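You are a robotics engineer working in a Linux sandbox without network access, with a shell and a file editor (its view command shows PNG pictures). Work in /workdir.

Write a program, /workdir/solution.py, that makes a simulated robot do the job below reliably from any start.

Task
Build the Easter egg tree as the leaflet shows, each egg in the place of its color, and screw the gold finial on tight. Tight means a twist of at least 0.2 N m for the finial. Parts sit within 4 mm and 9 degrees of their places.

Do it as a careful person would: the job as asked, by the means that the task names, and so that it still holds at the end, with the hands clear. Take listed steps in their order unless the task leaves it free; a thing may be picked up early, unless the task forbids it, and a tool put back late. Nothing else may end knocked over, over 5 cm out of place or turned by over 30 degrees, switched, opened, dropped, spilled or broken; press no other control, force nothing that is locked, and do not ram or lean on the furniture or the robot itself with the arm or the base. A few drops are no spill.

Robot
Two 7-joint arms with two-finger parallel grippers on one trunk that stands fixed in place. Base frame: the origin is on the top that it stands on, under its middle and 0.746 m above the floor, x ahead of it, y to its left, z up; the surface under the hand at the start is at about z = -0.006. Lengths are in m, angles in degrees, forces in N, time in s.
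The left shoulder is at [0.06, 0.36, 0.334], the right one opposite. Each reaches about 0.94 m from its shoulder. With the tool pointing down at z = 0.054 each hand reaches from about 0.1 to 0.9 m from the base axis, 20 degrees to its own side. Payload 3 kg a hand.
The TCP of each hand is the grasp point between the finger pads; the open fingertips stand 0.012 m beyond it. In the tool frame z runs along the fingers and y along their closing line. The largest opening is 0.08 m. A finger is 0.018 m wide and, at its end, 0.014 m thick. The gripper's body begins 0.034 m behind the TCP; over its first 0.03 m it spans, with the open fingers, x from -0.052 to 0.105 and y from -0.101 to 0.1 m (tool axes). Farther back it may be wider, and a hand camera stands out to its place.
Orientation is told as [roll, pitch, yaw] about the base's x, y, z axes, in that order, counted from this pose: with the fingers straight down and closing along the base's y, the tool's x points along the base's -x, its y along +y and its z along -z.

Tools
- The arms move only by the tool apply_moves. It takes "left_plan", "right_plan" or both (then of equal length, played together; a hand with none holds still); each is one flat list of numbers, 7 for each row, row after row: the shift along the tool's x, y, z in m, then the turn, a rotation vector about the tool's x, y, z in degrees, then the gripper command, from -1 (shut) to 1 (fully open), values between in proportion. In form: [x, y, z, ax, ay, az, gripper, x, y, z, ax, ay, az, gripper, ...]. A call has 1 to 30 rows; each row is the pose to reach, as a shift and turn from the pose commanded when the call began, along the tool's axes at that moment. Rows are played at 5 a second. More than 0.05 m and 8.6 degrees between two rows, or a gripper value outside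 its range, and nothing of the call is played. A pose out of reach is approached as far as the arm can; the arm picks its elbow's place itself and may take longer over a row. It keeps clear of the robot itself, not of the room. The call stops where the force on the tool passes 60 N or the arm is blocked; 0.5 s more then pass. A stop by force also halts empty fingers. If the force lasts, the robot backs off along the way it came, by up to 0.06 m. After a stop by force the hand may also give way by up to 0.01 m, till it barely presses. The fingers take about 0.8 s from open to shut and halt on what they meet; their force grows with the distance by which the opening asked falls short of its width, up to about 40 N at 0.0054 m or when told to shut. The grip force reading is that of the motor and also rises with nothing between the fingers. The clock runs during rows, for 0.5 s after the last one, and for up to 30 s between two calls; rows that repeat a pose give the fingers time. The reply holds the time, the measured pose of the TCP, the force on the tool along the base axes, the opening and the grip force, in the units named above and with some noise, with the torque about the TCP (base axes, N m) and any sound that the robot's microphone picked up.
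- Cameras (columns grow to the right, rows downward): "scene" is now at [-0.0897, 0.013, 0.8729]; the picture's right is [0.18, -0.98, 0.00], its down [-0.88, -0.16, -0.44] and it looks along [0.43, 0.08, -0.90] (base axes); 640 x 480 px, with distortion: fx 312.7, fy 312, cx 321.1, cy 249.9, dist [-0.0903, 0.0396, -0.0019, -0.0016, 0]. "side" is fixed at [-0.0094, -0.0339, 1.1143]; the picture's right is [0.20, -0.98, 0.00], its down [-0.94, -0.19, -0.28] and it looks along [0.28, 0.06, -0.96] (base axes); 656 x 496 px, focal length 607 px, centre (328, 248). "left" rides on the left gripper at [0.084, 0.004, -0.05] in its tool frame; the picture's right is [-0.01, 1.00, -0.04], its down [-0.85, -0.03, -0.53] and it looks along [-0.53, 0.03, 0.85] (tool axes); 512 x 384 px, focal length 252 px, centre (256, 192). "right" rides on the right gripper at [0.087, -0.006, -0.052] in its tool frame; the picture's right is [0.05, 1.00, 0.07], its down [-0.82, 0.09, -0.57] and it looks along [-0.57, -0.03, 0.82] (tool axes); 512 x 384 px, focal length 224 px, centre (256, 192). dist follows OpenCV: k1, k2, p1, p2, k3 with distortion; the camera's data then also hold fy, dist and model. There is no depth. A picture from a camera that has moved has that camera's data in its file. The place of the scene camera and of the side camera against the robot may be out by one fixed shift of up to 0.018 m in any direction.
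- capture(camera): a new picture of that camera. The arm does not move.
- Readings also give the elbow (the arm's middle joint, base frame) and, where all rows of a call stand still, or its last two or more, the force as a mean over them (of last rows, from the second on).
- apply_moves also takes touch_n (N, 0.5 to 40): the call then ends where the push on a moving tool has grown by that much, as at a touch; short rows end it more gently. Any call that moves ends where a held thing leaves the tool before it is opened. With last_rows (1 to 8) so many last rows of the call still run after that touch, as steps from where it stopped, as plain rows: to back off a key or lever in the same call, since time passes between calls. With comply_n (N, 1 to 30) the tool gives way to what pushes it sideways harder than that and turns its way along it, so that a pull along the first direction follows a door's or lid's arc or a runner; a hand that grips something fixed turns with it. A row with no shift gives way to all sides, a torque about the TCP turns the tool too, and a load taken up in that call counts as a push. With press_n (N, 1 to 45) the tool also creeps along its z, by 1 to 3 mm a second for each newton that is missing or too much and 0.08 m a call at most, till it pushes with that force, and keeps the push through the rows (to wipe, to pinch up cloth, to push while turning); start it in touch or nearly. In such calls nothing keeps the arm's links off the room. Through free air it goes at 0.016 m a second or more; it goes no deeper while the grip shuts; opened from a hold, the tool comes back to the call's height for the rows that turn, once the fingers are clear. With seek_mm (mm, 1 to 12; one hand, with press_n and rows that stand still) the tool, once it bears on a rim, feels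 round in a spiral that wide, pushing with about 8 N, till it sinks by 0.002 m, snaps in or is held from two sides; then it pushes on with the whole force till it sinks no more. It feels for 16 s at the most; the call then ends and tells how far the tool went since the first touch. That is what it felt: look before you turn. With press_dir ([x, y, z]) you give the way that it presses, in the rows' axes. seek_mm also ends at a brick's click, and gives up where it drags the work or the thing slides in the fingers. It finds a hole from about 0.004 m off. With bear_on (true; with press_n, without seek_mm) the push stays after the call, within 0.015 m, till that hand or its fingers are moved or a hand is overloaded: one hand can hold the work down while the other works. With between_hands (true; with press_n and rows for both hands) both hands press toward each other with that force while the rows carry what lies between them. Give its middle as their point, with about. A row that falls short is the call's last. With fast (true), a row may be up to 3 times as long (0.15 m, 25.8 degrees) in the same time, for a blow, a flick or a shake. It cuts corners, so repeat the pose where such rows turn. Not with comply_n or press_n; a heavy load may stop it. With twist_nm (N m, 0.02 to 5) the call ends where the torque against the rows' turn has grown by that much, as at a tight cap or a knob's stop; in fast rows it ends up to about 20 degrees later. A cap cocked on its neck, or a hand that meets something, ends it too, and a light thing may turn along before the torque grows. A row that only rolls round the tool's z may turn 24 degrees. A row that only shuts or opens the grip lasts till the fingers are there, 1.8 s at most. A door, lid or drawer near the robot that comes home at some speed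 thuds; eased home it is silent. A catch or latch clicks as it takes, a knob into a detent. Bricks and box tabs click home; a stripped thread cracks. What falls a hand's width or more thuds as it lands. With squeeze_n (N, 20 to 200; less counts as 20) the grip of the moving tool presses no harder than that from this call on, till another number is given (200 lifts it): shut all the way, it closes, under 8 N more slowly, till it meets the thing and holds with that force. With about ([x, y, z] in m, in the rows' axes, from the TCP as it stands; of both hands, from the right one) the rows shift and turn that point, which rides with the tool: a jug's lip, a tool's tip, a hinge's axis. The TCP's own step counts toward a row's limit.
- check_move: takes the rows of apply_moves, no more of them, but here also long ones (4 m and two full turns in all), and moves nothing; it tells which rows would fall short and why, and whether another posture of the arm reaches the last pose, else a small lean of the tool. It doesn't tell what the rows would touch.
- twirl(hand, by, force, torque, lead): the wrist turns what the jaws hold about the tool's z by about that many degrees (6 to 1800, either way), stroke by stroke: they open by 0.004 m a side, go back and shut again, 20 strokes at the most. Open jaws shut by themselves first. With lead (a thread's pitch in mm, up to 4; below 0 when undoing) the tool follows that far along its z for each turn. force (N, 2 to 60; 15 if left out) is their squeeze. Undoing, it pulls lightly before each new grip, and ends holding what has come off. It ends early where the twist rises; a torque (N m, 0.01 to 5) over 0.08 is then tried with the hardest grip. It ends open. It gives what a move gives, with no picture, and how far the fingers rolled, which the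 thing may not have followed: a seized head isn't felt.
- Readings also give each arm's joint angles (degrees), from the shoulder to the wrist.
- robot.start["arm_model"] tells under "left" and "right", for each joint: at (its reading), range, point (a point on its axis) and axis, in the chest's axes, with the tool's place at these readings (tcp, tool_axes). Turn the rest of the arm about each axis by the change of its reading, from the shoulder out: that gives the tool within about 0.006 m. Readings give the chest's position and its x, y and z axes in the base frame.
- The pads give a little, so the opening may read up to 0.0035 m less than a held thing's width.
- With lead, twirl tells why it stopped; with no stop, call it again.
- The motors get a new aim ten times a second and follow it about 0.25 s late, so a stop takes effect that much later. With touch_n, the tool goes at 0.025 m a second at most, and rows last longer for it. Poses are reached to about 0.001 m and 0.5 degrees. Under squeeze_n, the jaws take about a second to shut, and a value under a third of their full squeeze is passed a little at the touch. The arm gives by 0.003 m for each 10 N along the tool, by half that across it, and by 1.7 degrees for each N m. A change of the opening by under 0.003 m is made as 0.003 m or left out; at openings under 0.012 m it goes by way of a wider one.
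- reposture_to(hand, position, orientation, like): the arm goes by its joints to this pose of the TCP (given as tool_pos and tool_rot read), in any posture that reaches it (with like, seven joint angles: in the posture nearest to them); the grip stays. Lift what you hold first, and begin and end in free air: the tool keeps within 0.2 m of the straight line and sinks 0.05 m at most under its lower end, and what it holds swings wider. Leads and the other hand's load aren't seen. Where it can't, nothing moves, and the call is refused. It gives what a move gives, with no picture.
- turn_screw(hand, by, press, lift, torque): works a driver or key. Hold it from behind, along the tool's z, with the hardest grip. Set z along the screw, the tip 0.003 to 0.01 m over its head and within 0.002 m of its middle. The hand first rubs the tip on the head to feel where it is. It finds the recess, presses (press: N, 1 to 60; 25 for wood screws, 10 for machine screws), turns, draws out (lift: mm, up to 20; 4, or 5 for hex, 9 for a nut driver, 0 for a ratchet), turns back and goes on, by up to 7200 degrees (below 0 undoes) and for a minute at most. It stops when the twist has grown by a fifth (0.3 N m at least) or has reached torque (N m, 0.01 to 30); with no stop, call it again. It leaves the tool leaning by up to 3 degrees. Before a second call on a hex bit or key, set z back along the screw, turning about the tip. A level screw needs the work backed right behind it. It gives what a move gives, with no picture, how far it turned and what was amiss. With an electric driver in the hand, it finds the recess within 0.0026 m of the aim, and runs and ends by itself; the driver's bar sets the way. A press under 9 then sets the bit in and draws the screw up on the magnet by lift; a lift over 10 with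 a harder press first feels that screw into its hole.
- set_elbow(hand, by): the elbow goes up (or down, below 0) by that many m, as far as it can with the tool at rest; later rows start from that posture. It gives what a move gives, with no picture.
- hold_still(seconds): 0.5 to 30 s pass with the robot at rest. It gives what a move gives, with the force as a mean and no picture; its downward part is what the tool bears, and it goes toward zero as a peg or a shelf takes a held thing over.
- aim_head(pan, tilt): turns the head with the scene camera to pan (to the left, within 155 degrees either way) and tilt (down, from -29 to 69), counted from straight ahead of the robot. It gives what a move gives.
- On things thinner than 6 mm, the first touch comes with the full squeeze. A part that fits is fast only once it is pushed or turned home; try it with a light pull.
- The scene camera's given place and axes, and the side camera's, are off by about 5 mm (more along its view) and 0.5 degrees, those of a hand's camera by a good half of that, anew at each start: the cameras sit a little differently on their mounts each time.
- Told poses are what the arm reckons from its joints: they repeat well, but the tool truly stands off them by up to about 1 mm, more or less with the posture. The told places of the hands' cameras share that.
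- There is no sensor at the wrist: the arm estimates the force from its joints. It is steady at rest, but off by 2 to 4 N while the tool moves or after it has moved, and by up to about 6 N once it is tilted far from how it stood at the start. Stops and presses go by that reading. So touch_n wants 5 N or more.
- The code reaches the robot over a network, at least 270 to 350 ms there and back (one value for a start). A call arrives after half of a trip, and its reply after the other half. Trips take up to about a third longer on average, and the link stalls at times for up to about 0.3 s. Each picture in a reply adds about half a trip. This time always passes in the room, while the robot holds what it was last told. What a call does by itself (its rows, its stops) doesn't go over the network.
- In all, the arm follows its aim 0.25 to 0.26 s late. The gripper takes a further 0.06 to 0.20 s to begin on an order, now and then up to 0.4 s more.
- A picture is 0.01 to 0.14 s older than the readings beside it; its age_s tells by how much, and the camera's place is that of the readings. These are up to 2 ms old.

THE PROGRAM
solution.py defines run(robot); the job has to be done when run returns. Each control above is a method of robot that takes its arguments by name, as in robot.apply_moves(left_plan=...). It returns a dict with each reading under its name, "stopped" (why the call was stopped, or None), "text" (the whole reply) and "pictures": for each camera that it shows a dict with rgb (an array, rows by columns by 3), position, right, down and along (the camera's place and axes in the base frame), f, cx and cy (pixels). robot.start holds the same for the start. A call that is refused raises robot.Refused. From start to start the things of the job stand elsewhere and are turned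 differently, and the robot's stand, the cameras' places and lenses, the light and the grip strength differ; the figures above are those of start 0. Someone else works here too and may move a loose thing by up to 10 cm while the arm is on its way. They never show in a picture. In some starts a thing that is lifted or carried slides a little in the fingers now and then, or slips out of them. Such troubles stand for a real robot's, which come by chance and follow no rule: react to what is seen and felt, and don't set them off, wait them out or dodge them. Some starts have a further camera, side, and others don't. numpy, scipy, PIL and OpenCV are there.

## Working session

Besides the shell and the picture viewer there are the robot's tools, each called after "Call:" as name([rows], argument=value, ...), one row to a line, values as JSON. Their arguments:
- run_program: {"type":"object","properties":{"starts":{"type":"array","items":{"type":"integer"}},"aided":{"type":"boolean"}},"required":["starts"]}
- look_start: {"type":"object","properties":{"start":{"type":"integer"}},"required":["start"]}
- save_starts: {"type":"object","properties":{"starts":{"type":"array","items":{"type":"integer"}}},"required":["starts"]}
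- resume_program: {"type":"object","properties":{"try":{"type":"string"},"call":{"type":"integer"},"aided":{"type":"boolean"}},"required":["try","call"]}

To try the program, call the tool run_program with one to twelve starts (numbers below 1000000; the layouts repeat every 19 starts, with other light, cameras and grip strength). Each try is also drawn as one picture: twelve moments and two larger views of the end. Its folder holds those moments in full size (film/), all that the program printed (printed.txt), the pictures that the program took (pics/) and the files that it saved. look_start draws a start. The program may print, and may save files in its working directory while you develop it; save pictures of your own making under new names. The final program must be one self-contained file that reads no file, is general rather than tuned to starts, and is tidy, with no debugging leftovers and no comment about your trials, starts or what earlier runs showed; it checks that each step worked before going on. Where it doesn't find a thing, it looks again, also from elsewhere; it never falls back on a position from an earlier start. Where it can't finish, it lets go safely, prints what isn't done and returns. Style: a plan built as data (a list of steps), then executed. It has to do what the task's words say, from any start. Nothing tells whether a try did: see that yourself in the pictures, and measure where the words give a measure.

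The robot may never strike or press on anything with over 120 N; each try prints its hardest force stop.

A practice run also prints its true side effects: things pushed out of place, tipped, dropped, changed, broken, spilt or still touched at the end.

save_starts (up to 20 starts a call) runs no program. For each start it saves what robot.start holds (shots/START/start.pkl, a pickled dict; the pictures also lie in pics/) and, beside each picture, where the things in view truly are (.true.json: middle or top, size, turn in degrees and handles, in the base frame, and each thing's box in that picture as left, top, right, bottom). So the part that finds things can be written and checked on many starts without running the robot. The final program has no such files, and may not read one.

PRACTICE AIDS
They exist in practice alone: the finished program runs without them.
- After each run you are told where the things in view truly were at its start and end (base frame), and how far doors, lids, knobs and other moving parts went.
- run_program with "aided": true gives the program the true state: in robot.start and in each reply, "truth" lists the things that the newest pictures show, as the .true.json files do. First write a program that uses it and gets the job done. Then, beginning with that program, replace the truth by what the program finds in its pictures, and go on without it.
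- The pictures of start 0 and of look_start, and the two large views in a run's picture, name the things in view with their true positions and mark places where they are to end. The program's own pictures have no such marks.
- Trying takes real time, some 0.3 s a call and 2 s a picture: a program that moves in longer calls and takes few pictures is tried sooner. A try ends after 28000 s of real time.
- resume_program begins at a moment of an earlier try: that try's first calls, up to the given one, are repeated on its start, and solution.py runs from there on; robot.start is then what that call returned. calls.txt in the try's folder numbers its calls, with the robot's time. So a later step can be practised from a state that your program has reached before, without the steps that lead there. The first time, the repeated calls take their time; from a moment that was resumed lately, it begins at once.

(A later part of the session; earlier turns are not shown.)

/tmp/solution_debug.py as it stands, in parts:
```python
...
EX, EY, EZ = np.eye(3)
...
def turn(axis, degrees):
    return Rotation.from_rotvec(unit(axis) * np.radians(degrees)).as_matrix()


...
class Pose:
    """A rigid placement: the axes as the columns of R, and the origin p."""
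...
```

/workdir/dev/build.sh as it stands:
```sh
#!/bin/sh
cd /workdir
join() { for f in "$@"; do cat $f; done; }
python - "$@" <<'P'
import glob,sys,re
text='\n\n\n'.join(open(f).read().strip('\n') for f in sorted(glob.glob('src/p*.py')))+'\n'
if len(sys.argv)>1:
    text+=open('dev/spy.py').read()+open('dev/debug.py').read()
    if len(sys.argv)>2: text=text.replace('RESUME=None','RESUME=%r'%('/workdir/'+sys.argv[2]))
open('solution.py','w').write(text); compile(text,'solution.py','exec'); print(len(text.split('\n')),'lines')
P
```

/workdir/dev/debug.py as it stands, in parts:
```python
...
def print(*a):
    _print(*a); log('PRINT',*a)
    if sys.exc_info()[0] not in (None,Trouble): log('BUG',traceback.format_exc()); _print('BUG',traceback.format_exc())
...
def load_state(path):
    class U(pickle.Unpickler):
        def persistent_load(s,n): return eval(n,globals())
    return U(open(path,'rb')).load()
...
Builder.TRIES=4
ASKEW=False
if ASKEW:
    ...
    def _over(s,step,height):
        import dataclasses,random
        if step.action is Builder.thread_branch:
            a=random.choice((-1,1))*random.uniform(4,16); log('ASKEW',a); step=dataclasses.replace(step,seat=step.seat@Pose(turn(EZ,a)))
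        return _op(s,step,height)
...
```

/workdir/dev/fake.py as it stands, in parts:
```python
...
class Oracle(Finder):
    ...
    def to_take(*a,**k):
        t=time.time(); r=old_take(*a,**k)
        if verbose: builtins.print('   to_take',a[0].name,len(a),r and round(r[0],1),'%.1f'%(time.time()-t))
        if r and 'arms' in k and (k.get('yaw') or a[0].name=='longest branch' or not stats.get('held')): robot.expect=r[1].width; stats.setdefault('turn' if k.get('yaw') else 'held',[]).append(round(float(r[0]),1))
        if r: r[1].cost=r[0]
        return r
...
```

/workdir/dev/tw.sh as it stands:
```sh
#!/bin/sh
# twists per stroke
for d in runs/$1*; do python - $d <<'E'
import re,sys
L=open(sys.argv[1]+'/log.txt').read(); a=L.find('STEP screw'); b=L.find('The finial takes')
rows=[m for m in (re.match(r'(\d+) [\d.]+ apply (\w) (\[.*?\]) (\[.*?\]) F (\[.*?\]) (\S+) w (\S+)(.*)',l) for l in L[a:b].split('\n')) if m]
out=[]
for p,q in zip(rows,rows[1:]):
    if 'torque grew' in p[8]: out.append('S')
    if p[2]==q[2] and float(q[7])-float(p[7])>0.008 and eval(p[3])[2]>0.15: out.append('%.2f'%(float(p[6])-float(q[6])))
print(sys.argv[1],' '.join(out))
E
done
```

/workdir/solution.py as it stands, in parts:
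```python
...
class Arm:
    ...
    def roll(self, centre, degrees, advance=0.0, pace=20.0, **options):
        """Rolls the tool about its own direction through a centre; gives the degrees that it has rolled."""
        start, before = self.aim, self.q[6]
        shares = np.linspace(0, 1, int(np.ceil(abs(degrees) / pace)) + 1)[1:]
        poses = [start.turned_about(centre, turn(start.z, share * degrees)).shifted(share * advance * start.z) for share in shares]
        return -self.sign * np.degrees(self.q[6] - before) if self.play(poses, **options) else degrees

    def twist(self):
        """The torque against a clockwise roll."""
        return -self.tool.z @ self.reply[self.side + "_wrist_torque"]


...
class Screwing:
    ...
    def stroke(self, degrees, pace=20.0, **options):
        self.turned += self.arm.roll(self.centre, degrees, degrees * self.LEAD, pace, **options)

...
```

```bash
cd /workdir; dev/tw.sh 048; n=$(grep -n "The finial takes" runs/048_start79/log.txt | cut -d: -f1); sed -n "$((n-22)),${n}p" runs/048_start79/log.txt | sed 's/, /,/g' | cut -c1-150
```

```text
runs/048_start76 
runs/048_start77 0.01 -0.02 -0.04 0.01 0.00 S 0.19 0.28 0.37 0.45 0.82 0.42 0.48 0.70 0.79 0.66
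runs/048_start78 0.00 -0.01 0.00 -0.01 -0.03 0.02 -0.05 S 0.30 0.23 0.52 0.33 0.55 0.63 0.40 0.65 0.48 0.53
runs/048_start79 0.03 0.01 -0.01 -0.01 -0.01 -0.02 S 0.27 0.40 0.41 0.53 0.62 0.58 0.86 1.51
597 1036.4 apply r [0.4273,0.0464,0.2248] [-0.1,0.0,-151.9] F [1.5,-1.6,0.4] 0.43 w 0.0295  
598 1037.7 apply r [0.4272,0.0464,0.2248] [-0.1,0.0,-152.5] F [1.4,-1.0,0.0] 0.02 w 0.0414  
599 1039.1 apply r [0.4272,0.0464,0.2248] [0.0,0.0,-152.5] F [1.3,-0.9,0.1] 0.06 w 0.0295  
600 1040.4 apply r [0.4271,0.0464,0.2247] [0.0,0.0,-159.9] F [0.9,-1.5,0.0] 0.52 w 0.0295  
601 1041.4 apply r [0.4271,0.0463,0.2247] [0.0,0.0,-163.7] F [1.3,-1.4,1.4] 0.63 w 0.0295  
602 1042.5 apply r [0.4271,0.0463,0.2247] [-0.1,0.0,-167.9] F [1.0,-2.2,1.9] 0.57 w 0.0295  
603 1043.7 apply r [0.4271,0.0463,0.2247] [-0.1,0.0,-168.5] F [1.2,-2.0,1.4] 0.04 w 0.0414  
604 1045.0 apply r [0.4271,0.0463,0.2247] [0.0,0.1,-168.6] F [1.0,-1.9,1.7] 0.0 w 0.0292  
605 1046.2 apply r [0.4271,0.0462,0.2244] [0.0,0.1,-175.8] F [1.3,-2.9,0.7] 0.67 w 0.0292  
606 1047.3 apply r [0.4271,0.0462,0.2244] [0.0,0.1,-179.7] F [1.2,-3.8,1.0] 0.61 w 0.0292  
607 1048.4 apply r [0.427,0.0461,0.2244] [-0.1,0.1,176.5] F [1.1,-2.6,1.0] 0.69 w 0.0292  
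608 1049.8 apply r [0.427,0.0462,0.2244] [-0.1,0.1,175.3] F [1.3,-1.5,0.9] 0.07 w 0.0414  
609 1051.1 apply r [0.427,0.0462,0.2244] [0.0,0.1,175.3] F [1.5,-1.6,0.8] 0.0 w 0.0292  
610 1052.3 apply r [0.4268,0.0461,0.2244] [-0.1,0.1,168.5] F [1.5,-1.3,0.6] 0.73 w 0.0292  
611 1053.6 apply r [0.4274,0.0462,0.2245] [-0.1,0.1,167.4] F [1.4,-1.5,0.1] 0.15 w 0.041  
612 1054.9 apply r [0.4274,0.046,0.2245] [0.0,0.1,167.3] F [1.6,-1.6,-0.1] 0.15 w 0.0292  
613 1056.1 apply r [0.427,0.046,0.2245] [0.0,0.1,160.5] F [1.2,-2.0,0.9] 0.65 w 0.0292  
614 1057.2 apply r [0.4261,0.0462,0.2246] [-0.1,0.1,156.8] F [-0.1,-1.5,0.8] 0.98 w 0.0292  
615 1058.4 apply r [0.4273,0.0462,0.2244] [-0.1,0.1,155.3] F [1.1,0.2,0.2] 0.12 w 0.041  
616 1059.7 apply r [0.4273,0.0458,0.2244] [-0.1,0.1,155.4] F [1.2,-1.7,0.5] 0.23 w 0.0292  
617 1060.9 apply r [0.4256,0.047,0.2247] [-0.1,-0.1,150.3] F [-2.5,-2.5,1.3] 1.6 w 0.0292  
618 1062.2 apply r [0.4275,0.046,0.2249] [-0.1,-0.1,147.2] F [1.0,0.1,0.5] 0.09 w 0.0414  
PRINT The finial takes 1.51 N m after 5.0 turns.
```

```bash
cd /workdir && cat > dev/e_tmp.py <<'E'
from dev.ed import sub
sub("FREE, TIGHT, HARDEST = 0.15, 0.3, 0.7 ","FREE, TIGHT, HARDEST = 0.15, 0.3, 0.75 ")
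sub('''        for share in 0.5, 0.25, 0.25:
            if self.arm.twist() - idle < self.HARDEST:
                self.stroke(share * self.PULL, pace=4)
''','''        for _ in range(4):
            if self.arm.twist() - idle < self.HARDEST:
                self.stroke(self.PULL / 4)
''')
sub("if drawn and firm or min(twists[-2:]) > self.HARDEST:","if drawn and firm or twists[-2] > self.FREE and twists[-1] > self.HARDEST:")
sub('''    def stroke(self, degrees, pace=20.0, **options):
        self.turned += self.arm.roll(self.centre, degrees, degrees * self.LEAD, pace, **options)
''','''    def stroke(self, degrees, **options):
        self.turned += self.arm.roll(self.centre, degrees, degrees * self.LEAD, **options)
''')
sub("def roll(self, centre, degrees, advance=0.0, pace=20.0, **options):","def roll(self, centre, degrees, advance=0.0, **options):")
sub("int(np.ceil(abs(degrees) / pace)) + 1)","int(np.ceil(abs(degrees) / 20)) + 1)")
E
python -m dev.e_tmp; grep -n "pace" src/*.py; sed -i 's/random.uniform(4,16)/random.uniform(4,8)/' dev/debug.py; dev/build.sh debug && sed -i 's/^ASKEW=False/ASKEW=True/' solution.py; rm -rf runs/036* runs/037* runs/038* runs/04[1-7]*; df -h /workdir | tail -1
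```

```text
src/p1_arm.py:7:    return np.c_[np.linspace(a, b, count), np.full(count, radius)]
src/p1_arm.py:384:        axes, places = self.linkage.tools(np.linspace(self.q, goal, 15))
src/p1_arm.py:385:        strays = length(places - np.linspace(places[0], places[-1], 15)).max() > 0.13
src/p1_arm.py:387:        sways = length(axes[:, 2] - unit(np.linspace(axes[0, 2], axes[-1, 2], 15))).max() > (0.05 if len(self.load) else 0.12)
src/p1_arm.py:473:        shares = np.linspace(0, 1, int(np.ceil(abs(degrees) / 20)) + 1)[1:]
src/p1_arm.py:510:        return np.linspace(a, b, int(np.abs(b - a) @ self.CHECKS) + 3)
src/p1_arm.py:519:        for q in np.linspace(*self.ends, 5):
src/p3_shapes.py:17:    return CubicSpline(run, profile)(np.linspace(0, run[-1], count))
src/p3_shapes.py:33:                     for out, along in zip(circle(4), circle(4, 1)) for share in np.linspace(-0.6, 0.6, 4)])
src/p3_shapes.py:126:        sheet = [(x, y, 0) for x in np.linspace(-1, 1, 15) * corner[0] for y in np.linspace(-1, 1, 35) * corner[1]]
src/p3_shapes.py:142:        post = [section + height * EZ for height in np.linspace(self.COLLAR, self.POST - 4, 12)]
src/p3_shapes.py:152:        bar = np.array(list(itertools.product(np.linspace(-radius, radius, 25), (-9.1, 9.1), (-top, top))))
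src/p5_bench.py:192:                    bar = guess(np.linspace(-radius * EX, radius * EX, 16))
src/p6_eyes.py:56:            line = np.linspace(eye, point + 0.04 * unit(eye - point), 12)
2522 lines
/dev/vda        252G  3.9G   78G   5% /
```

Call:
run_program(starts=[76,99,100,101,102,103], aided=true)

```text
start 76: the program ran to its end; ended at 700 s after 398 calls; force stops 0; side effects: none; picture: runs/049_start76/film.png
truly, at the start (base frame, m): longest branch middle [0.361, 0.333, 0.024], turned 86.0 degrees; spacer bead middle [0.472, -0.049, 0.016], turned -168.0 degrees; pink peg egg middle [0.499, 0.13, 0.024], turned 79.0 degrees; blue peg egg middle [0.437, -0.224, 0.024], turned -119.0 degrees; long branch middle [0.488, 0.333, 0.024], turned 80.0 degrees; spacer bead middle [0.218, 0.259, 0.016], turned -115.0 degrees; yellow peg egg middle [0.269, 0.018, 0.024], turned 102.0 degrees; green peg egg middle [0.446, -0.298, 0.024], turned 145.0 degrees; short branch middle [0.275, 0.324, 0.024], turned 80.0 degrees; spacer bead middle [0.17, 0.17, 0.008], turned 75.0 degrees; blue peg egg middle [0.36, -0.131, 0.024], turned -44.0 degrees; pink peg egg middle [0.582, -0.34, 0.009], turned 148.0 degrees; shortest branch middle [0.421, 0.334, 0.024], turned 102.0 degrees; spacer bead middle [0.144, -0.044, 0.008], turned 6.0 degrees; green peg egg middle [0.522, -0.203, 0.024], turned -56.0 degrees; yellow peg egg middle [0.348, -0.3, 0.024], turned -141.0 degrees
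truly, at the end (base frame, m): longest branch middle [0.399, 0.081, 0.06], turned 86.0 degrees; spacer bead middle [0.399, 0.081, 0.074], turned 117.0 degrees; pink peg egg middle [0.272, -0.152, 0.024], turned 110.0 degrees; blue peg egg middle [0.437, -0.224, 0.024], turned -119.0 degrees; long branch middle [0.399, 0.081, 0.098], turned 0.0 degrees; spacer bead middle [0.167, -0.142, 0.008], turned -123.0 degrees; yellow peg egg middle [0.269, 0.018, 0.024], turned 102.0 degrees; green peg egg middle [0.446, -0.298, 0.024], turned 145.0 degrees; short branch middle [0.298, 0.164, 0.012], turned 84.0 degrees; spacer bead middle [0.159, 0.145, 0.008], turned 103.0 degrees; blue peg egg middle [0.36, -0.131, 0.024], turned -44.0 degrees; pink peg egg middle [0.582, -0.34, 0.009], turned 148.0 degrees; shortest branch middle [0.421, 0.334, 0.024], turned 102.0 degrees; spacer bead middle [0.399, 0.081, 0.112], turned -137.0 degrees; green peg egg middle [0.522, -0.203, 0.024], turned -56.0 degrees; yellow peg egg middle [0.348, -0.3, 0.024], turned -141.0 degrees
To thread on the short branch: the part has left the right hand.
To thread on the short branch: the bead is not where it was.
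To thread on the short branch: the bead is not where it was.
To thread on the short branch: the bead is not where it was.
Not done: thread on the short branch; straighten the short branch; thread a bead on the short branch; thread on the shortest branch; straighten the shortest branch; thread a bead on the shortest branch; screw the finial on tight; set the blue egg on the longest branch; set the pink egg on the longest branch; set the green egg on the long branch; set the yellow egg on the long branch; set the pink egg on the short branch; set the blue egg on the short branch; set the yellow egg on the shortest branch; set the green egg on the shortest branch; look the tree over
wall 643 robot 523 calls 398 rss 486

start 99: the program ran to its end; ended at 1651 s after 991 calls; force stops 0; side effects: none; picture: runs/049_start99/film.png
truly, at the start (base frame, m): longest branch middle [0.361, 0.321, 0.024], turned 112.0 degrees; spacer bead middle [0.232, 0.234, 0.016], turned -31.0 degrees; pink peg egg middle [0.41, -0.121, 0.024], turned 6.0 degrees; blue peg egg middle [0.558, -0.265, 0.024], turned 77.0 degrees; long branch middle [0.455, 0.331, 0.024], turned 103.0 degrees; spacer bead middle [0.457, 0.008, 0.016], turned -102.0 degrees; yellow peg egg middle [0.479, -0.098, 0.024], turned 71.0 degrees; green peg egg middle [0.329, 0.185, 0.024], turned 128.0 degrees; short branch middle [0.277, 0.318, 0.024], turned -82.0 degrees; spacer bead middle [0.19, 0.303, 0.016], turned 27.0 degrees; blue peg egg middle [0.607, -0.127, 0.009], turned 86.0 degrees; pink peg egg middle [0.327, -0.086, 0.024], turned 31.0 degrees; shortest branch middle [0.409, 0.335, 0.024], turned -77.0 degrees; spacer bead middle [0.368, -0.375, 0.008], turned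 -63.0 degrees; green peg egg middle [0.404, -0.187, 0.024], turned 58.0 degrees; yellow peg egg middle [0.486, -0.319, 0.016], turned 85.0 degrees
truly, at the end (base frame, m): longest branch middle [0.401, 0.123, 0.059], turned -85.0 degrees; spacer bead middle [0.401, 0.123, 0.11], turned -177.0 degrees; pink peg egg middle [0.406, 0.048, 0.155], turned -174.0 degrees; blue peg egg middle [0.412, -0.001, 0.081], turned 32.0 degrees; long branch middle [0.401, 0.123, 0.096], turned 4.0 degrees; spacer bead middle [0.401, 0.123, 0.073], turned -152.0 degrees; yellow peg egg middle [0.457, 0.125, 0.193], turned 176.0 degrees; green peg egg middle [0.503, 0.13, 0.118], turned -6.0 degrees; short branch middle [0.401, 0.123, 0.134], turned -87.0 degrees; spacer bead middle [0.401, 0.123, 0.185], turned 65.0 degrees; blue peg egg middle [0.397, 0.198, 0.156], turned 11.0 degrees; pink peg egg middle [0.39, 0.247, 0.081], turned -74.0 degrees; shortest branch middle [0.401, 0.123, 0.171], turned -178.0 degrees; spacer bead middle [0.401, 0.123, 0.148], turned -23.0 degrees; green peg egg middle [0.346, 0.121, 0.193], turned 102.0 degrees; yellow peg egg middle [0.299, 0.116, 0.118], turned -170.0 degrees
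To thread a bead on the longest branch: the tree is not where it was.
The finial takes 1.02 N m after 5.8 turns.
To set the blue egg on the short branch: the blue egg does not go down to its place.
The tree is built and its finial is tight.
wall 2166 robot 2012 calls 991 rss 534

start 100: the program ran to its end; ended at 2082 s after 895 calls; force stops 0; side effects: none; picture: runs/049_start100/film.png
truly, at the start (base frame, m): longest branch middle [0.315, 0.296, 0.024], turned 96.0 degrees; spacer bead middle [0.143, 0.107, 0.009], turned 116.0 degrees; pink peg egg middle [0.489, -0.319, 0.016], turned 14.0 degrees; blue peg egg middle [0.553, -0.302, 0.016], turned -48.0 degrees; long branch middle [0.429, 0.318, 0.024], turned 93.0 degrees; spacer bead middle [0.372, -0.245, 0.016], turned -97.0 degrees; yellow peg egg middle [0.371, -0.158, 0.024], turned -66.0 degrees; green peg egg middle [0.55, -0.15, 0.01], turned 103.0 degrees; short branch middle [0.265, 0.302, 0.024], turned 93.0 degrees; spacer bead middle [0.191, -0.091, 0.01], turned -159.0 degrees; blue peg egg middle [0.479, -0.006, 0.024], turned 126.0 degrees; pink peg egg middle [0.212, 0.206, 0.024], turned 140.0 degrees; shortest branch middle [0.371, 0.303, 0.024], turned 107.0 degrees; spacer bead middle [0.49, 0.05, 0.016], turned -150.0 degrees; green peg egg middle [0.17, 0.288, 0.024], turned 34.0 degrees; yellow peg egg middle [0.457, -0.181, 0.024], turned 23.0 degrees
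truly, at the end (base frame, m): longest branch middle [0.373, 0.073, 0.057], turned 97.0 degrees; spacer bead middle [0.373, 0.074, 0.105], turned 2.0 degrees; pink peg egg middle [0.489, -0.319, 0.016], turned 14.0 degrees; blue peg egg middle [0.553, -0.302, 0.016], turned -48.0 degrees; long branch middle [0.373, 0.073, 0.092], turned 8.0 degrees; spacer bead middle [0.373, 0.074, 0.141], turned 124.0 degrees; yellow peg egg middle [0.371, -0.158, 0.024], turned -66.0 degrees; green peg egg middle [0.55, -0.15, 0.01], turned 103.0 degrees; short branch middle [0.373, 0.074, 0.128], turned 99.0 degrees; spacer bead middle [0.191, -0.091, 0.01], turned -159.0 degrees; blue peg egg middle [0.295, -0.288, 0.024], turned -83.0 degrees; pink peg egg middle [0.212, 0.206, 0.024], turned 140.0 degrees; shortest branch middle [0.372, 0.074, 0.163], turned 10.0 degrees; spacer bead middle [0.373, 0.073, 0.07], turned 162.0 degrees; green peg egg middle [0.253, -0.186, 0.024], turned -102.0 degrees; yellow peg egg middle [0.457, -0.181, 0.024], turned 23.0 degrees
To straighten the shortest branch: the shortest branch is still askew.
To thread a bead on the shortest branch: the part does not come to stand so that it can be taken.
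To thread a bead on the shortest branch: the part does not come to stand so that it can be taken.
To thread a bead on the shortest branch: the part does not come to stand so that it can be taken.
To thread a bead on the shortest branch: the part does not come to stand so that it can be taken.
Not done: thread a bead on the shortest branch; screw the finial on tight; set the blue egg on the longest branch; set the pink egg on the longest branch; set the green egg on the long branch; set the yellow egg on the long branch; set the pink egg on the short branch; set the blue egg on the short branch; set the yellow egg on the shortest branch; set the green egg on the shortest branch; look the tree over
wall 2899 robot 1400 calls 895 rss 553

start 101: the program ran to its end; ended at 1695 s after 940 calls; force stops 0; side effects: none; picture: runs/049_start101/film.png
truly, at the start (base frame, m): longest branch middle [0.327, 0.301, 0.027], turned 98.0 degrees; spacer bead middle [0.491, -0.166, 0.019], turned -145.0 degrees; pink peg egg middle [0.437, -0.236, 0.027], turned -34.0 degrees; blue peg egg middle [0.349, -0.366, 0.013], turned 173.0 degrees; long branch middle [0.431, 0.317, 0.027], turned 94.0 degrees; spacer bead middle [0.198, 0.197, 0.019], turned -60.0 degrees; yellow peg egg middle [0.525, -0.036, 0.015], turned 42.0 degrees; green peg egg middle [0.576, -0.239, 0.013], turned 76.0 degrees; short branch middle [0.248, 0.294, 0.027], turned 86.0 degrees; spacer bead middle [0.523, -0.3, 0.019], turned 35.0 degrees; blue peg egg middle [0.315, -0.071, 0.027], turned 175.0 degrees; pink peg egg middle [0.205, 0.29, 0.027], turned 96.0 degrees; shortest branch middle [0.377, 0.292, 0.027], turned 93.0 degrees; spacer bead middle [0.205, -0.143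, 0.019], turned 161.0 degrees; green peg egg middle [0.293, -0.154, 0.027], turned 21.0 degrees; yellow peg egg middle [0.35, -0.141, 0.027], turned 173.0 degrees
truly, at the end (base frame, m): longest branch middle [0.373, 0.067, 0.061], turned 94.0 degrees; spacer bead middle [0.373, 0.067, 0.109], turned -116.0 degrees; pink peg egg middle [0.364, 0.184, 0.081], turned -66.0 degrees; blue peg egg middle [0.367, 0.139, 0.152], turned -177.0 degrees; long branch middle [0.373, 0.067, 0.096], turned 4.0 degrees; spacer bead middle [0.372, 0.068, 0.18], turned 62.0 degrees; yellow peg egg middle [0.425, 0.07, 0.188], turned 94.0 degrees; green peg egg middle [0.32, 0.065, 0.188], turned -169.0 degrees; short branch middle [0.372, 0.067, 0.132], turned 94.0 degrees; spacer bead middle [0.373, 0.067, 0.074], turned 66.0 degrees; blue peg egg middle [0.381, -0.051, 0.081], turned -53.0 degrees; pink peg egg middle [0.378, -0.004, 0.152], turned -35.0 degrees; shortest branch middle [0.372, 0.067, 0.167], turned 3.0 degrees; spacer bead middle [0.372, 0.067, 0.145], turned -9.0 degrees; green peg egg middle [0.47, 0.074, 0.117], turned -8.0 degrees; yellow peg egg middle [0.276, 0.06, 0.117], turned -172.0 degrees
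To thread a bead on the long branch: something nearby is not where it was.
To screw the finial on tight: something nearby is not where it was.
To screw the finial on tight: the finial is not where it was.
To screw the finial on tight: the finial is not where it was.
The finial takes 1.06 N m after 6.6 turns.
To set the yellow egg on the shortest branch: the yellow egg cannot be put down as it sits in the hand.
The tree is built and its finial is tight.
wall 2230 robot 2005 calls 940 rss 402

start 102: the program ran to its end; ended at 1306 s after 776 calls; force stops 0; side effects: none; picture: runs/049_start102/film.png
truly, at the start (base frame, m): longest branch middle [0.361, 0.234, 0.024], turned 88.0 degrees; spacer bead middle [0.164, 0.045, 0.008], turned 69.0 degrees; pink peg egg middle [0.403, -0.26, 0.023], turned 175.0 degrees; blue peg egg middle [0.364, -0.431, 0.016], turned 125.0 degrees; long branch middle [0.472, 0.226, 0.024], turned 103.0 degrees; spacer bead middle [0.209, -0.156, 0.016], turned 91.0 degrees; yellow peg egg middle [0.334, -0.263, 0.023], turned -133.0 degrees; green peg egg middle [0.469, -0.43, 0.016], turned -2.0 degrees; short branch middle [0.277, 0.227, 0.02], turned -67.0 degrees; spacer bead middle [0.267, -0.121, 0.016], turned -73.0 degrees; blue peg egg middle [0.22, 0.139, 0.024], turned -104.0 degrees; pink peg egg middle [0.426, -0.372, 0.024], turned -126.0 degrees; shortest branch middle [0.412, 0.218, 0.024], turned 86.0 degrees; spacer bead middle [0.348, -0.123, 0.016], turned 38.0 degrees; green peg egg middle [0.355, -0.315, 0.023], turned -6.0 degrees; yellow peg egg middle [0.344, -0.204, 0.023], turned 55.0 degrees
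truly, at the end (base frame, m): longest branch middle [0.372, -0.013, 0.058], turned 83.0 degrees; spacer bead middle [0.372, -0.014, 0.18], turned -102.0 degrees; pink peg egg middle [0.387, 0.106, 0.079], turned -81.0 degrees; blue peg egg middle [0.381, 0.058, 0.151], turned 109.0 degrees; long branch middle [0.372, -0.013, 0.094], turned 172.0 degrees; spacer bead middle [0.372, -0.014, 0.107], turned -34.0 degrees; yellow peg egg middle [0.274, 0.0, 0.115], turned -119.0 degrees; green peg egg middle [0.47, -0.027, 0.115], turned 73.0 degrees; short branch middle [0.372, -0.014, 0.13], turned 82.0 degrees; spacer bead middle [0.372, -0.013, 0.071], turned -15.0 degrees; blue peg egg middle [0.359, -0.132, 0.079], turned -134.0 degrees; pink peg egg middle [0.363, -0.086, 0.151], turned 176.0 degrees; shortest branch middle [0.372, -0.014, 0.166], turned 172.0 degrees; spacer bead middle [0.372, -0.014, 0.144], turned -36.0 degrees; green peg egg middle [0.319, -0.006, 0.187], turned -171.0 degrees; yellow peg egg middle [0.425, -0.02, 0.187], turned 145.0 degrees
To screw the finial on tight: the finial is not where it was.
The finial takes 0.86 N m after 5.4 turns.
The tree is built and its finial is tight.
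wall 1796 robot 1695 calls 776 rss 400

start 103: the program ran to its end; ended at 1364 s after 800 calls; force stops 0; side effects: none; picture: runs/049_start103/film.png
truly, at the start (base frame, m): longest branch middle [0.401, 0.266, 0.019], turned 85.0 degrees; spacer bead middle [0.469, -0.05, 0.011], turned 87.0 degrees; pink peg egg middle [0.46, -0.375, 0.011], turned 53.0 degrees; blue peg egg middle [0.24, -0.174, 0.019], turned -73.0 degrees; long branch middle [0.526, 0.263, 0.019], turned 98.0 degrees; spacer bead middle [0.255, 0.318, 0.011], turned 65.0 degrees; yellow peg egg middle [0.51, -0.302, 0.019], turned -41.0 degrees; green peg egg middle [0.398, -0.372, 0.011], turned -170.0 degrees; short branch middle [0.318, 0.279, 0.019], turned -74.0 degrees; spacer bead middle [0.193, 0.117, 0.003], turned -78.0 degrees; blue peg egg middle [0.589, -0.242, 0.005], turned -76.0 degrees; pink peg egg middle [0.426, -0.286, 0.019], turned -122.0 degrees; shortest branch middle [0.459, 0.271, 0.019], turned 91.0 degrees; spacer bead middle [0.178, -0.056, 0.003], turned -164.0 degrees; green peg egg middle [0.487, -0.166, 0.019], turned 177.0 degrees; yellow peg egg middle [0.349, -0.278, 0.019], turned -114.0 degrees
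truly, at the end (base frame, m): longest branch middle [0.421, 0.042, 0.053], turned 86.0 degrees; spacer bead middle [0.421, 0.042, 0.067], turned -6.0 degrees; pink peg egg middle [0.416, -0.031, 0.148], turned -67.0 degrees; blue peg egg middle [0.413, -0.079, 0.075], turned -164.0 degrees; long branch middle [0.421, 0.042, 0.09], turned 177.0 degrees; spacer bead middle [0.42, 0.042, 0.176], turned 110.0 degrees; yellow peg egg middle [0.322, 0.047, 0.111], turned 94.0 degrees; green peg egg middle [0.367, 0.045, 0.184], turned -35.0 degrees; short branch middle [0.421, 0.042, 0.126], turned -93.0 degrees; spacer bead middle [0.421, 0.042, 0.103], turned -155.0 degrees; blue peg egg middle [0.425, 0.115, 0.147], turned 101.0 degrees; pink peg egg middle [0.429, 0.163, 0.074], turned 148.0 degrees; shortest branch middle [0.421, 0.042, 0.163], turned -3.0 degrees; spacer bead middle [0.421, 0.042, 0.14], turned -32.0 degrees; green peg egg middle [0.521, 0.036, 0.111], turned -31.0 degrees; yellow peg egg middle [0.474, 0.039, 0.184], turned -159.0 degrees
To clear the ground round the stand: the bead is not where it was.
The finial takes 0.79 N m after 5.1 turns.
The tree is built and its finial is tight.
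wall 1762 robot 1644 calls 800 rss 409
```

```bash
cd /workdir; n=$(grep -n "STEP thread on the short branch" runs/049_start76/log.txt | cut -d: -f1); sed -n "${n},\$p" runs/049_start76/log.txt | sed 's/, /,/g' | grep -v " repos " | cut -c1-210 | head -120
```

```text
==== STEP thread on the short branch call 218
ASKEW -5.862798029564031
  to_take short branch  (3.79,'right',[265.7,270.8,29.4],'tilt -20') 0.2s
219 358.5 apply r [0.4372,-0.3206,0.3349] [0.0,0.1,6.1] F [0.0,-0.8,-0.6] -0.27 w 0.032  
223 capture right #60
    fit bead sup 0.77 n 86 d [0.2,-1.2,1.3] 0.4
    fit short branch sup 0.69 n 149 d [-0.5,-0.5,0.6] 0.3
    fit short branch sup 0.69 n 148 d [-0.4,-0.4,0.5] 0.2
224 368.6 apply r [0.2651,0.2702,0.0441] [0.1,-19.9,79.9] F [-0.8,0.1,-1.8] -0.01 w 0.032  
225 370.0 apply r [0.2652,0.2702,0.0298] [0.1,-19.9,79.9] F [-0.1,-0.3,-2.4] -0.13 w 0.032  
226 capture right #61
    fit bead sup 0.54 n 101 d [-0.1,0.1,0.2] 1.4
    fit shortest branch sup 0.60 n 123 d [0.3,0.4,-0.1] 0.5
    fit short branch sup 0.54 n 131 d [0.2,0.0,-0.3] 0.2
    fit short branch sup 0.54 n 131 d [0.2,0.0,-0.3] 0.2
227 371.5 apply r [0.2663,0.2703,0.0301] [0.1,-19.9,79.9] F [-0.4,-0.3,-2.7] -0.11 w 0.032  
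228 372.5 apply r [0.2649,0.2698,0.0301] [0.2,-20.3,79.9] F [-0.5,-0.4,-2.1] -0.16 w 0.032  
229 373.9 apply r [0.2649,0.2698,0.0301] [0.3,-20.3,80.4] F [0.7,-0.7,-2.6] -0.18 w 0.0172  
230 375.9 apply r [0.2625,0.2511,0.0955] [0.1,-20.0,80.0] F [0.1,-1.7,-3.6] -0.26 w 0.0172  
WANTED [ 47.  -6.   6. 137.  15.  34. -43.]
232 379.7 hold_ r [0.365,0.1183,0.2511] [-1.3,-18.8,83.2] F [0.4,-0.1,-2.8] -0.02 w 0.0  
PRINT To thread on the short branch: the part has left the right hand.
234 capture right #62
236 capture right #63
238 capture right #64
    fit stand sup 0.59 n 473 d [0.0,0.4,0.4] 0.0
    fit longest branch sup 0.73 n 441 d [-0.6,0.2,0.5] 2.9
    fit longest branch sup 0.73 n 441 d [-0.6,0.2,0.6] 5.1
    fit longest branch sup 0.73 n 441 d [-0.6,0.3,0.5] 0.1
    fit long branch sup 0.62 n 439 d [-0.7,0.1,0.2] 2.3
  sits short branch False
241 capture left #65
244 capture left #66
    fit short branch sup 0.85 n 335 d [1.1,0.9,-11.4] 1.6
    fit short branch sup 0.84 n 336 d [1.1,0.9,-11.4] 1.5
  find_lost True 0.2s [('short branch','loose',[298.1,164.0,6.9],'ERR [0.2,-0.0,-0.1] tilt 2/0 yaw -95.8/84.0')]
ASKEW 7.174313713943819
  to_take short branch  None 0.0s
  to_take short branch  None 0.0s
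  to_take short branch  None 0.0s
  to_take bead  (0.86,'right',[217.4,259.4,18.3],'tilt -20') 0.5s
  to_take bead ghost (0.54,'left',[166.0,-140.9,10.4],'tilt 20') 0.2s
  to_take bead  (2.73,'right',[217.4,259.4,18.3],'tilt -10') 4.0s
245 405.2 apply r [0.4371,-0.3205,0.3345] [0.0,0.2,5.8] F [0.5,0.8,-0.7] -0.04 w 0.0442  
250 capture right #67
    fit bead sup 0.57 n 106 d [0.8,0.1,0.4] 0.1
    fit bead sup 0.71 n 77 d [0.4,-0.6,0.3] 0.0
    fit bead sup 0.70 n 77 d [0.3,-0.4,0.2] 0.0
251 416.6 apply r [0.2178,0.2588,0.0327] [0.1,-10.0,120.2] F [0.3,0.6,-0.1] -0.16 w 0.0442  
252 418.0 apply r [0.2183,0.2586,0.0188] [0.1,-10.0,120.1] F [-0.3,1.2,0.0] 0.01 w 0.0442  
253 capture right #68
    fit bead sup 0.62 n 85 d [-0.1,0.1,0.3] 0.0
    fit bead sup 0.63 n 85 d [-0.1,0.1,0.3] 0.0
254 419.4 apply r [0.2173,0.2584,0.019] [-0.2,-9.9,119.8] F [-0.4,0.4,-1.2] 0.06 w 0.0442  
255 420.4 apply r [0.2173,0.2589,0.0186] [-0.1,-9.9,119.8] F [-0.2,0.3,-1.1] 0.05 w 0.0442  
256 422.1 apply r [0.2173,0.2589,0.0186] [-0.1,-9.9,119.8] F [-0.5,0.4,-1.1] 0.04 w 0.0294  
257 424.1 apply r [0.2223,0.2502,0.0867] [-0.1,-9.9,119.8] F [0.0,0.0,-1.7] -0.12 w 0.0294  
262 capture right #69
    in hand True sup 0.55/0.59 d [-1.4,0.3,1.0] [-0.0,0.4,-0.0] ERR [-1.4,1.9,0.1] tilt 0/0 0.2s
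  seat [166.8,-141.9,10.8] goal [166.0,-140.9,8.4]
263 433.4 apply r [0.1676,-0.1416,0.0246] [-0.1,-10.1,120.1] F [-0.3,0.6,-1.1] -0.03 w 0.0291  
264 434.4 apply r [0.1663,-0.1421,0.0249] [0.2,-9.6,120.0] F [-0.1,0.3,-1.6] -0.06 w 0.0291  
265 435.4 apply r [0.1663,-0.1422,0.0249] [-0.1,-10.1,120.1] F [-0.2,0.9,-1.1] -0.04 w 0.0291  
266 438.0 apply r [0.1672,-0.1419,0.0101] [0.0,-10.1,120.1] F [-0.8,0.3,2.6] -0.13 w 0.0291  
267 439.2 apply r [0.167,-0.1419,0.0089] [0.0,-10.1,120.1] F [-0.1,-0.2,-0.2] -0.09 w 0.0442  
268 441.0 apply r [0.1722,-0.1512,0.0677] [0.0,-10.1,120.1] F [0.4,0.2,-1.2] -0.1 w 0.0442  
269 capture right #70
  to_take short branch  None 0.0s
  to_take short branch  None 0.0s
  to_take short branch  None 0.0s
  to_take bead  (0.75,'right',[169.9,169.6,10.6],'tilt 10') 0.2s
  to_take bead ghost (0.71,'right',[157.5,143.9,10.4],'tilt 20') 0.3s
  to_take bead  (1.51,'right',[169.9,169.6,10.6],'tilt 20') 6.1s
270 449.3 apply r [0.1722,-0.1513,0.0674] [0.0,-10.1,120.1] F [0.2,0.4,-1.1] -0.1 w 0.0442  
273 capture right #71
    fit short branch sup 0.88 n 102 d [-0.3,0.4,0.8] 0.7
    fit bead sup 0.42 n 74 d [-0.4,0.4,0.2] 0.0
    fit bead sup 0.42 n 74 d [-0.4,0.4,0.2] 0.0
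274 458.0 apply r [0.1693,0.1696,0.0251] [-0.1,19.9,0.1] F [1.4,1.5,0.7] -0.11 w 0.0442  
275 459.4 apply r [0.1691,0.1696,0.0103] [-0.2,20.0,0.0] F [2.0,2.2,0.7] 0.02 w 0.0442  
276 capture right #72
    fit bead sup 0.51 n 108 d [-0.4,-0.1,0.8] 0.0
    fit bead sup 0.51 n 108 d [-0.4,-0.1,0.7] 0.0
277 460.9 apply r [0.1693,0.1698,0.011] [-0.1,20.0,0.1] F [1.1,1.9,1.0] 0.01 w 0.0442  
278 461.9 apply r [0.1693,0.1706,0.0125] [0.3,20.0,-0.1] F [1.2,1.3,0.9] 0.04 w 0.0442  
279 463.6 apply r [0.1693,0.1704,0.0124] [0.3,20.0,-0.1] F [1.3,1.4,0.7] 0.03 w 0.0286  
280 465.4 apply r [0.1883,0.1695,0.0764] [0.2,20.0,-0.1] F [0.0,0.6,-0.8] -0.03 w 0.0286  
282 capture right #73
    in hand True sup 0.61/0.65 d [0.3,0.4,-0.4] [0.2,-0.5,0.1] ERR [-0.9,0.3,1.8] tilt 1/0 0.2s
  seat [157.6,143.4,10.8] goal [157.5,143.9,8.4]
283 469.9 apply r [0.1579,0.1436,0.0248] [0.0,19.8,-29.9] F [0.7,1.4,0.3] -0.09 w 0.0286  
284 472.4 apply r [0.1577,0.1438,0.0121] [0.0,19.8,-29.9] F [0.4,0.1,0.4] -0.06 w 0.0286  ['touch']
285 473.8 apply r [0.1576,0.1435,0.0122] [0.0,19.8,-29.9] F [-0.7,0.7,0.0] -0.14 w 0.0286  ['touch']
286 475.2 apply r [0.1577,0.1437,0.012] [0.0,19.8,-29.9] F [-0.3,1.5,0.4] -0.19 w 0.0445  
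287 477.0 apply r [0.1758,0.1326,0.0684] [0.0,19.8,-29.9] F [0.9,1.0,-1.4] 0.13 w 0.0445  
288 capture right #74
293 capture left #75
296 capture right #76
  find_lost True 2.0s [('bead','loose',[157.3,143.6,19.3],'ERR [-1.7,0.6,11.3] tilt 0/0')]
  to_take short branch  None 0.0s
  to_take short branch  None 0.0s
  to_take short branch  None 0.0s
  to_take bead  (0.53,'right',[157.3,143.6,21.3],'tilt 20') 0.6s
  to_take bead ghost (0.5,'right',[157.5,143.9,10.4],'tilt 20') 0.3s
  to_take bead  (1.06,'right',[157.3,143.6,21.3],'tilt 20') 8.3s
297 503.1 apply r [0.1956,0.1714,0.1761] [-0.2,22.7,20.0] F [1.1,0.6,1.0] -0.02 w 0.0445  
299 capture right #77
    fit bead sup 0.37 n 73 d [-2.4,0.0,-0.8] 0.0
    fit bead sup 0.39 n 73 d [-2.1,-0.0,-1.3] 0.0
300 508.4 apply r [0.1554,0.1437,0.0342] [-0.1,20.0,0.0] F [0.2,1.8,-0.3] -0.02 w 0.0445  
301 509.8 apply r [0.1555,0.1438,0.0201] [-0.1,20.0,0.0] F [1.4,0.1,0.3] 0.09 w 0.0445  
302 capture right #78
    fit bead sup 0.20 n 106 d [-3.1,-1.1,-0.9] 0.0
    fit bead sup 0.19 n 107 d [0.1,1.3,0.0] 0.0
PRINT To thread on the short branch: the bead is not where it was.
303 512.2 apply r [0.1743,0.1434,0.0852] [-0.1,20.0,0.0] F [-0.2,-0.1,-0.9] -0.12 w 0.0445  
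306 capture right #79
308 capture right #80
310 capture right #81
    fit stand sup 0.60 n 478 d [-0.1,-0.1,0.2] 0.0
```

```bash
cd /workdir && sed -n 17,179p src/p6_eyes.py; cat > dev/q1.py <<'E'
from dev.st import *
B=load_state('049_start76/state_218.pkl')
br=[t for t in B.bench.things if t.name=='short branch'][0]
print(B.bench.mat.p,B.bench.stand.pose.p,br.shape.foot)
for tilt in (0,1.6):
  for ax in EX,EY:
    br.pose=Pose(turn(EZ,-95.8)@turn(ax,tilt),(0.2981,0.164,0.0069))
    r=B.planner.to_take(br); print(tilt,ax,r and (r[0],r[1].path[-1].p))
E
python -m dev.q1
```

```text
class Eyes:
    """Brings the cameras to where they see what is needed."""

    SIGHT = unit((0, -0.17, 1))
    SHEET_VIEWS = (  # the point on the sheet, distance, yaw, slope, roll
        ((-0.06, 0.17), 0.24, -35, 42, 0), ((0, 0.16), 0.34, 0, 50, -65), ((0.1, 0.08), 0.19, 10, 50, 0),
        ((0.04, 0.19), 0.2, 35, 35, 0), ((0, 0.16), 0.3, 0, 50, 65))
    SWEEP = ((-0.24, 0.1), (-0.16, 0.27), (-0.12, 0.42), (0.12, 0.42), (0.16, 0.27), (0.08, 0.12))  # on one side of the mat
    OUTSKIRTS = ((-0.35, 0.15), (-0.28, 0.54), (0, 0.54), (0.3, 0.5), (0.32, 0.28))

    def __init__(self, robot, arms):
        self.robot, self.arms = robot, arms
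        self.bench = self.finder = None
        self.whites = {}

    def capture(self, arm):
        data = self.robot.capture(camera=arm.side)["pictures"][arm.side]
        tool = told_camera(data) @ arm.told_mount.inv
        picture = Picture(data, tool @ arm.mount, arm.side)
        picture.white = self.whites.get(arm.side, picture.white)
        arm.tool = tool
        for box in Hand.fingers(arm.width) + arm.hand.body[:1]:
            picture.cover(tool(box.corners))
        return picture

    def aiming(self, arm, point, distance, yaw, slope, roll=0.0):
        """The tool's pose from which its camera has a point well in view."""
        sight = arm.mount.R @ self.SIGHT
        R = tool_axes(yaw, slope - np.degrees(np.arcsin(sight[2]))) @ turn(sight, roll)
        return Pose(R, point - R @ (arm.mount.p + distance * sight))

    def view_from(self, point, options):
        """Goes to the best of these (cost, arm, pose) vantages and gives a list of the picture from there; empty if there is none."""
        obstacles = self.bench.obstacles()

        def judge(arm, pose):
            if arm.hand_gaps(*stacked([pose]), obstacles, arm.width, arm.load).min() < 0.015:
                return None
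            eye = pose(arm.mount.p)
            line = np.linspace(eye, point + 0.04 * unit(eye - point), 12)
            hidden = (obstacles + arm.robot_obstacles()).gap(line).min() < 0.008
            found = arm.posture_for([pose], obstacles)
            return found and (found[0] + 3 * hidden, (arm, pose, found[1]))

        for _ in range(3):
            best = cheapest(options, judge)
            if best is None:
                break
            arm, pose, q = best[1]
            try:
                arm.travel(q)
                return [self.capture(arm)]
            except Trouble as trouble:
                print("Looking from elsewhere:", trouble)
                options = [option for option in options if option[1] is not arm or option[2].angle_to(pose) > 25]
        return []

    def look_at(self, point, distance, slope=65, yaw=None, arms=None):
        """A picture of a point, about so far off and so steeply down, and along yaw if that is given."""
        options = []
        for arm in arms or self.arms:
            aside = 0.8 * max(0.0, -arm.sign * point[1] / 0.2) + 0.3 * arm.parked
            for turned, steeper, farther in itertools.product(range(-180, 180, 20), (0, -15, 15, 30), (0, 0.06, 0.14)):
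                cost = aside + abs(steeper) / 25 + farther * 12 + (abs(turned) / 400 if yaw is None else abs(turned) / 20)
                options.append((cost, arm, self.aiming(arm, point, distance + farther, (yaw or 0) + turned, slope + steeper)))
        return self.view_from(point, options)

    def find_mat(self):
        kit = Kit(0.96)
        for pan, tilt in (None, None), (0, 62), (15, 55), (-15, 55):
            if pan is not None:
                self.robot.aim_head(pan=pan, tilt=tilt)
            data = self.robot.capture(camera="scene")["pictures"]["scene"]
            mat, contrast = locate_mat(Picture(data, told_camera(data), "scene"), np.array(Kit.MAT[:2]) * kit.mm)
            if contrast > 0.05:
                self.bench = Bench(kit, mat)
                self.finder = Finder(self.bench, swollen(fixed_parts(self.arms), -0.01))
                for arm in self.arms:
                    arm.surroundings = self.bench.obstacles
                return
        raise Trouble("the mat is not in sight")

    def sheet_pictures(self, arm):
        sheet, pictures = self.bench.sheet, []
        for at, distance, yaw, slope, roll in self.SHEET_VIEWS:
            point = sheet((*at, 0))
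            options = [(4 * (1 - share) + steeper / 20 + farther * 15, arm,
                        self.aiming(arm, point, distance + farther, heading(-sheet.z) + share * yaw, slope + steeper, share * roll))
                       for share in (1, 0.8, 0.6) for steeper in (0, 8, 16) for farther in (0, 0.04, 0.08)]
            pictures += self.view_from(point, options)
        return pictures

    def sweep(self, arm, spots, distance=0.3):
        return [picture for x, y in spots for picture in self.look_at(self.bench.mat((x, arm.sign * y, 0)), distance, 70, arms=[arm])]

    def round_tree(self, arm, height, distance, slope, yaws):
        point, ahead = self.bench.stand.pose(height * EZ), heading(self.bench.mat.x)
        return [picture for yaw in yaws for picture in self.look_at(point, distance, slope, ahead - arm.sign * yaw, [arm])]

    def survey(self):
        """Looks over the bench, learns how the hand cameras sit, and measures the kit. Gives the pictures."""
        self.find_mat()
        bench, pictures = self.bench, []
        for distance in 0.3, 0.24:
            for arm in self.arms[::-1]:
                pictures += self.sweep(arm, self.SWEEP, distance) + self.sheet_pictures(arm)
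                pictures += self.round_tree(arm, 0.16, 0.16, 45, (20, 70))
            corrections, doubts, bench.sheet = calibrate(pictures, bench.sheet, bench.SHEET)
            if max(doubts.values()) < 0.3 * MM:
                break
        else:
            raise Trouble("the hand cameras do not see enough of the leaflet")
        paper = lattice(bench.sheet, (-0.17, 0.02), (0.17, 0.28), 6 * MM)
        for arm in self.arms:
            own = [picture for picture in pictures if picture.name == arm.side]
            arm.mount, self.whites[arm.side] = arm.mount.nudged(corrections[arm.side]), paper_white(own, paper)
            for picture in own:
                picture.pose, picture.white = picture.pose.nudged(corrections[arm.side]), self.whites[arm.side]
        if not self.finder.measure_mat(pictures):
            pictures += [picture for arm in self.arms for picture in self.sweep(arm, self.SWEEP, 0.22)]
            if not self.finder.measure_mat(pictures):
                raise Trouble("the stand is not found on the mat")
        return pictures

    def read_leaflet(self, pictures):
        for yaw in 0, 30, -30, None:
            layout = self.finder.read_leaflet(pictures)
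            if layout:
                self.bench.surveyed = True
                return layout
            if yaw is not None:
                pictures = self.look_at(self.bench.sheet((0.1, 0.05, 0)), 0.2, 55, heading(-self.bench.sheet.z) + yaw)
        raise Trouble("the leaflet cannot be read")

    def further_looks(self):
        """Lists of new pictures: of where lost things were last seen or glimpsed, and of ever more of the bench."""
        sweeps = [lambda arm: self.sweep(arm, self.SWEEP, 0.25), lambda arm: self.sweep(arm, self.OUTSKIRTS),
                  lambda arm: self.round_tree(arm, 0.02, 0.28, 40, (0, 50, 100))]
        sweeps, visited = list(itertools.product(sweeps, sorted(self.arms, key=lambda arm: arm.parked))), []
        while True:
            hints = [np.r_[thing.pose.p[:2], self.bench.mat.p[2]] for thing in self.bench.having("lost") if thing.pose]
            hints = [hint for hint in hints if all(length(hint - other) > 0.02 for other in visited)]
            if hints and len(visited) < 8:
                visited.append(hints[0])
                for yaws in (-40, 40), (-120, 120):
                    yield [picture for yaw in yaws for picture in self.look_at(hints[0], 0.26, 70, yaw)]
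            elif sweeps:
                sweep, arm = sweeps.pop(0)
                yield sweep(arm)
            else:
                return

    def search(self):
        """Looks on till all lost things are found. What stays unseen is given up."""
        pictures = []
        if self.bench.having("lost"):
            for more in self.further_looks():
                pictures += more
                if pictures and self.finder.find_lost(pictures, (16, 28, 42)):
                    return
        for thing in self.bench.having("lost"):
            print(f"A {thing.name} is nowhere to be seen.")
            thing.state = "gone"
[0.364 0.08  0.002] [0.399 0.081 0.002] 0.004979754308757517
0 [1. 0. 0.] None
0 [0. 1. 0.] None
1.6 [1. 0. 0.] None
1.6 [0. 1. 0.] (np.float64(6.800128799817649), array([0.306, 0.24 , 0.019]))
```

```bash
cd /workdir && n=$(grep -n "STEP thread a bead on the shortest branch" runs/049_start100/log.txt | cut -d: -f1); grep -n "^   bead\|^scale" runs/049_start100/log.txt; sed -n "${n},\$p" runs/049_start100/log.txt | sed 's/, /,/g' | grep -E "to_take|PRINT|find_lost" | cut -c1-210 | head -24; grep -n "bead.*191\|bead.*'ERR \[.*tilt [1-9]" runs/049_start100/log.txt | head | cut -c1-250
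```

```text
93:scale 0.9275894155835572 stand [372.5, 73.2, 3.1] 6.425164975298248 97s
95:   bead loose [372.1, -244.6, 16.0] ERR [0.1, 0.4, 0.0] tilt 0/0
96:   bead loose [142.6, 106.8, 8.6] ERR [-0.4, -0.2, -0.4] tilt 0/0
97:   bead loose [490.3, 50.4, 15.9] ERR [0.3, 0.4, -0.1] tilt 0/0
98:   bead loose [190.8, -91.2, 9.4] ERR [-0.2, -0.2, -0.6] tilt 101/13
  to_take bead  None 0.0s
  to_take bead  (3.27,'left',[186.5,-88.8,13.9],'tilt 15') 0.2s
  to_take bead  (3.27,'left',[186.5,-88.8,13.9],'tilt 15') 0.2s
  to_take bead ghost (1.32,'left',[269.7,-199.7,18.1],'tilt 0') 0.4s
  to_take bead  None 0.4s
  to_take bead ghost (2.04,'right',[140.0,148.0,10.7],'tilt -10') 0.5s
  to_take bead  None 0.3s
  to_take bead ghost (1.6,'right',[426.9,-121.6,18.1],'tilt 0') 0.1s
  to_take bead  None 0.3s
  to_take bead ghost (2.02,'left',[166.8,-90.5,10.7],'tilt 0') 0.3s
  to_take bead  None 0.3s
  to_take bead ghost (1.75,'right',[349.2,-236.0,18.1],'tilt 10') 0.3s
  to_take bead  None 0.3s
  to_take bead ghost (2.57,'right',[292.0,406.6,21.6],'tilt -20') 1.3s
  to_take bead  None 0.4s
  to_take bead ghost (2.05,'right',[362.7,-355.3,10.7],'tilt 10') 0.5s
  to_take bead  None 0.4s
  to_take bead ghost (1.91,'left',[366.5,415.0,18.1],'tilt 10') 0.6s
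  to_take bead  None 0.4s
  to_take bead ghost None 2.5s
  to_take bead ghost None 2.1s
  to_take bead ghost None 1.6s
  to_take bead ghost None 2.5s
  to_take bead ghost None 1.7s
```

```bash
cd /workdir && cat dev/v.py; python -m dev.v 049_start76 74 75 76 77; grep -n "def squared" -A12 src/*.py | cut -d- -f3-
```

```text
from dev.st import *
S=shots(sys.argv[1]); ims=[np.array(S[int(k)]['data']['rgb']) for k in sys.argv[2:]]
while len(ims)%2: ims.append(ims[-1]*0)
cv2.imwrite('/tmp/a.png',np.vstack([np.hstack(ims[k:k+2]) for k in range(0,len(ims),2)])[...,::-1])
src/p3_shapes.py:80:def squared(shape, hold):
    """A shape's pose in the tool's axes, once the fingers have pressed it straight and to their middle."""
    axis = hold.x if shape.kind == "branch" else hold.z
    turned = Pose(swing(axis, axis * (1, 0, 1))) @ hold
    return Pose(turned.R, turned.p * (1, 0, 1))


class Hull:
    """The outline of a convex piece in a picture."""

    def __init__(self, piece, seen, picture):
        local = seen(piece)
        ahead = local[:, 2] > 0.015
```

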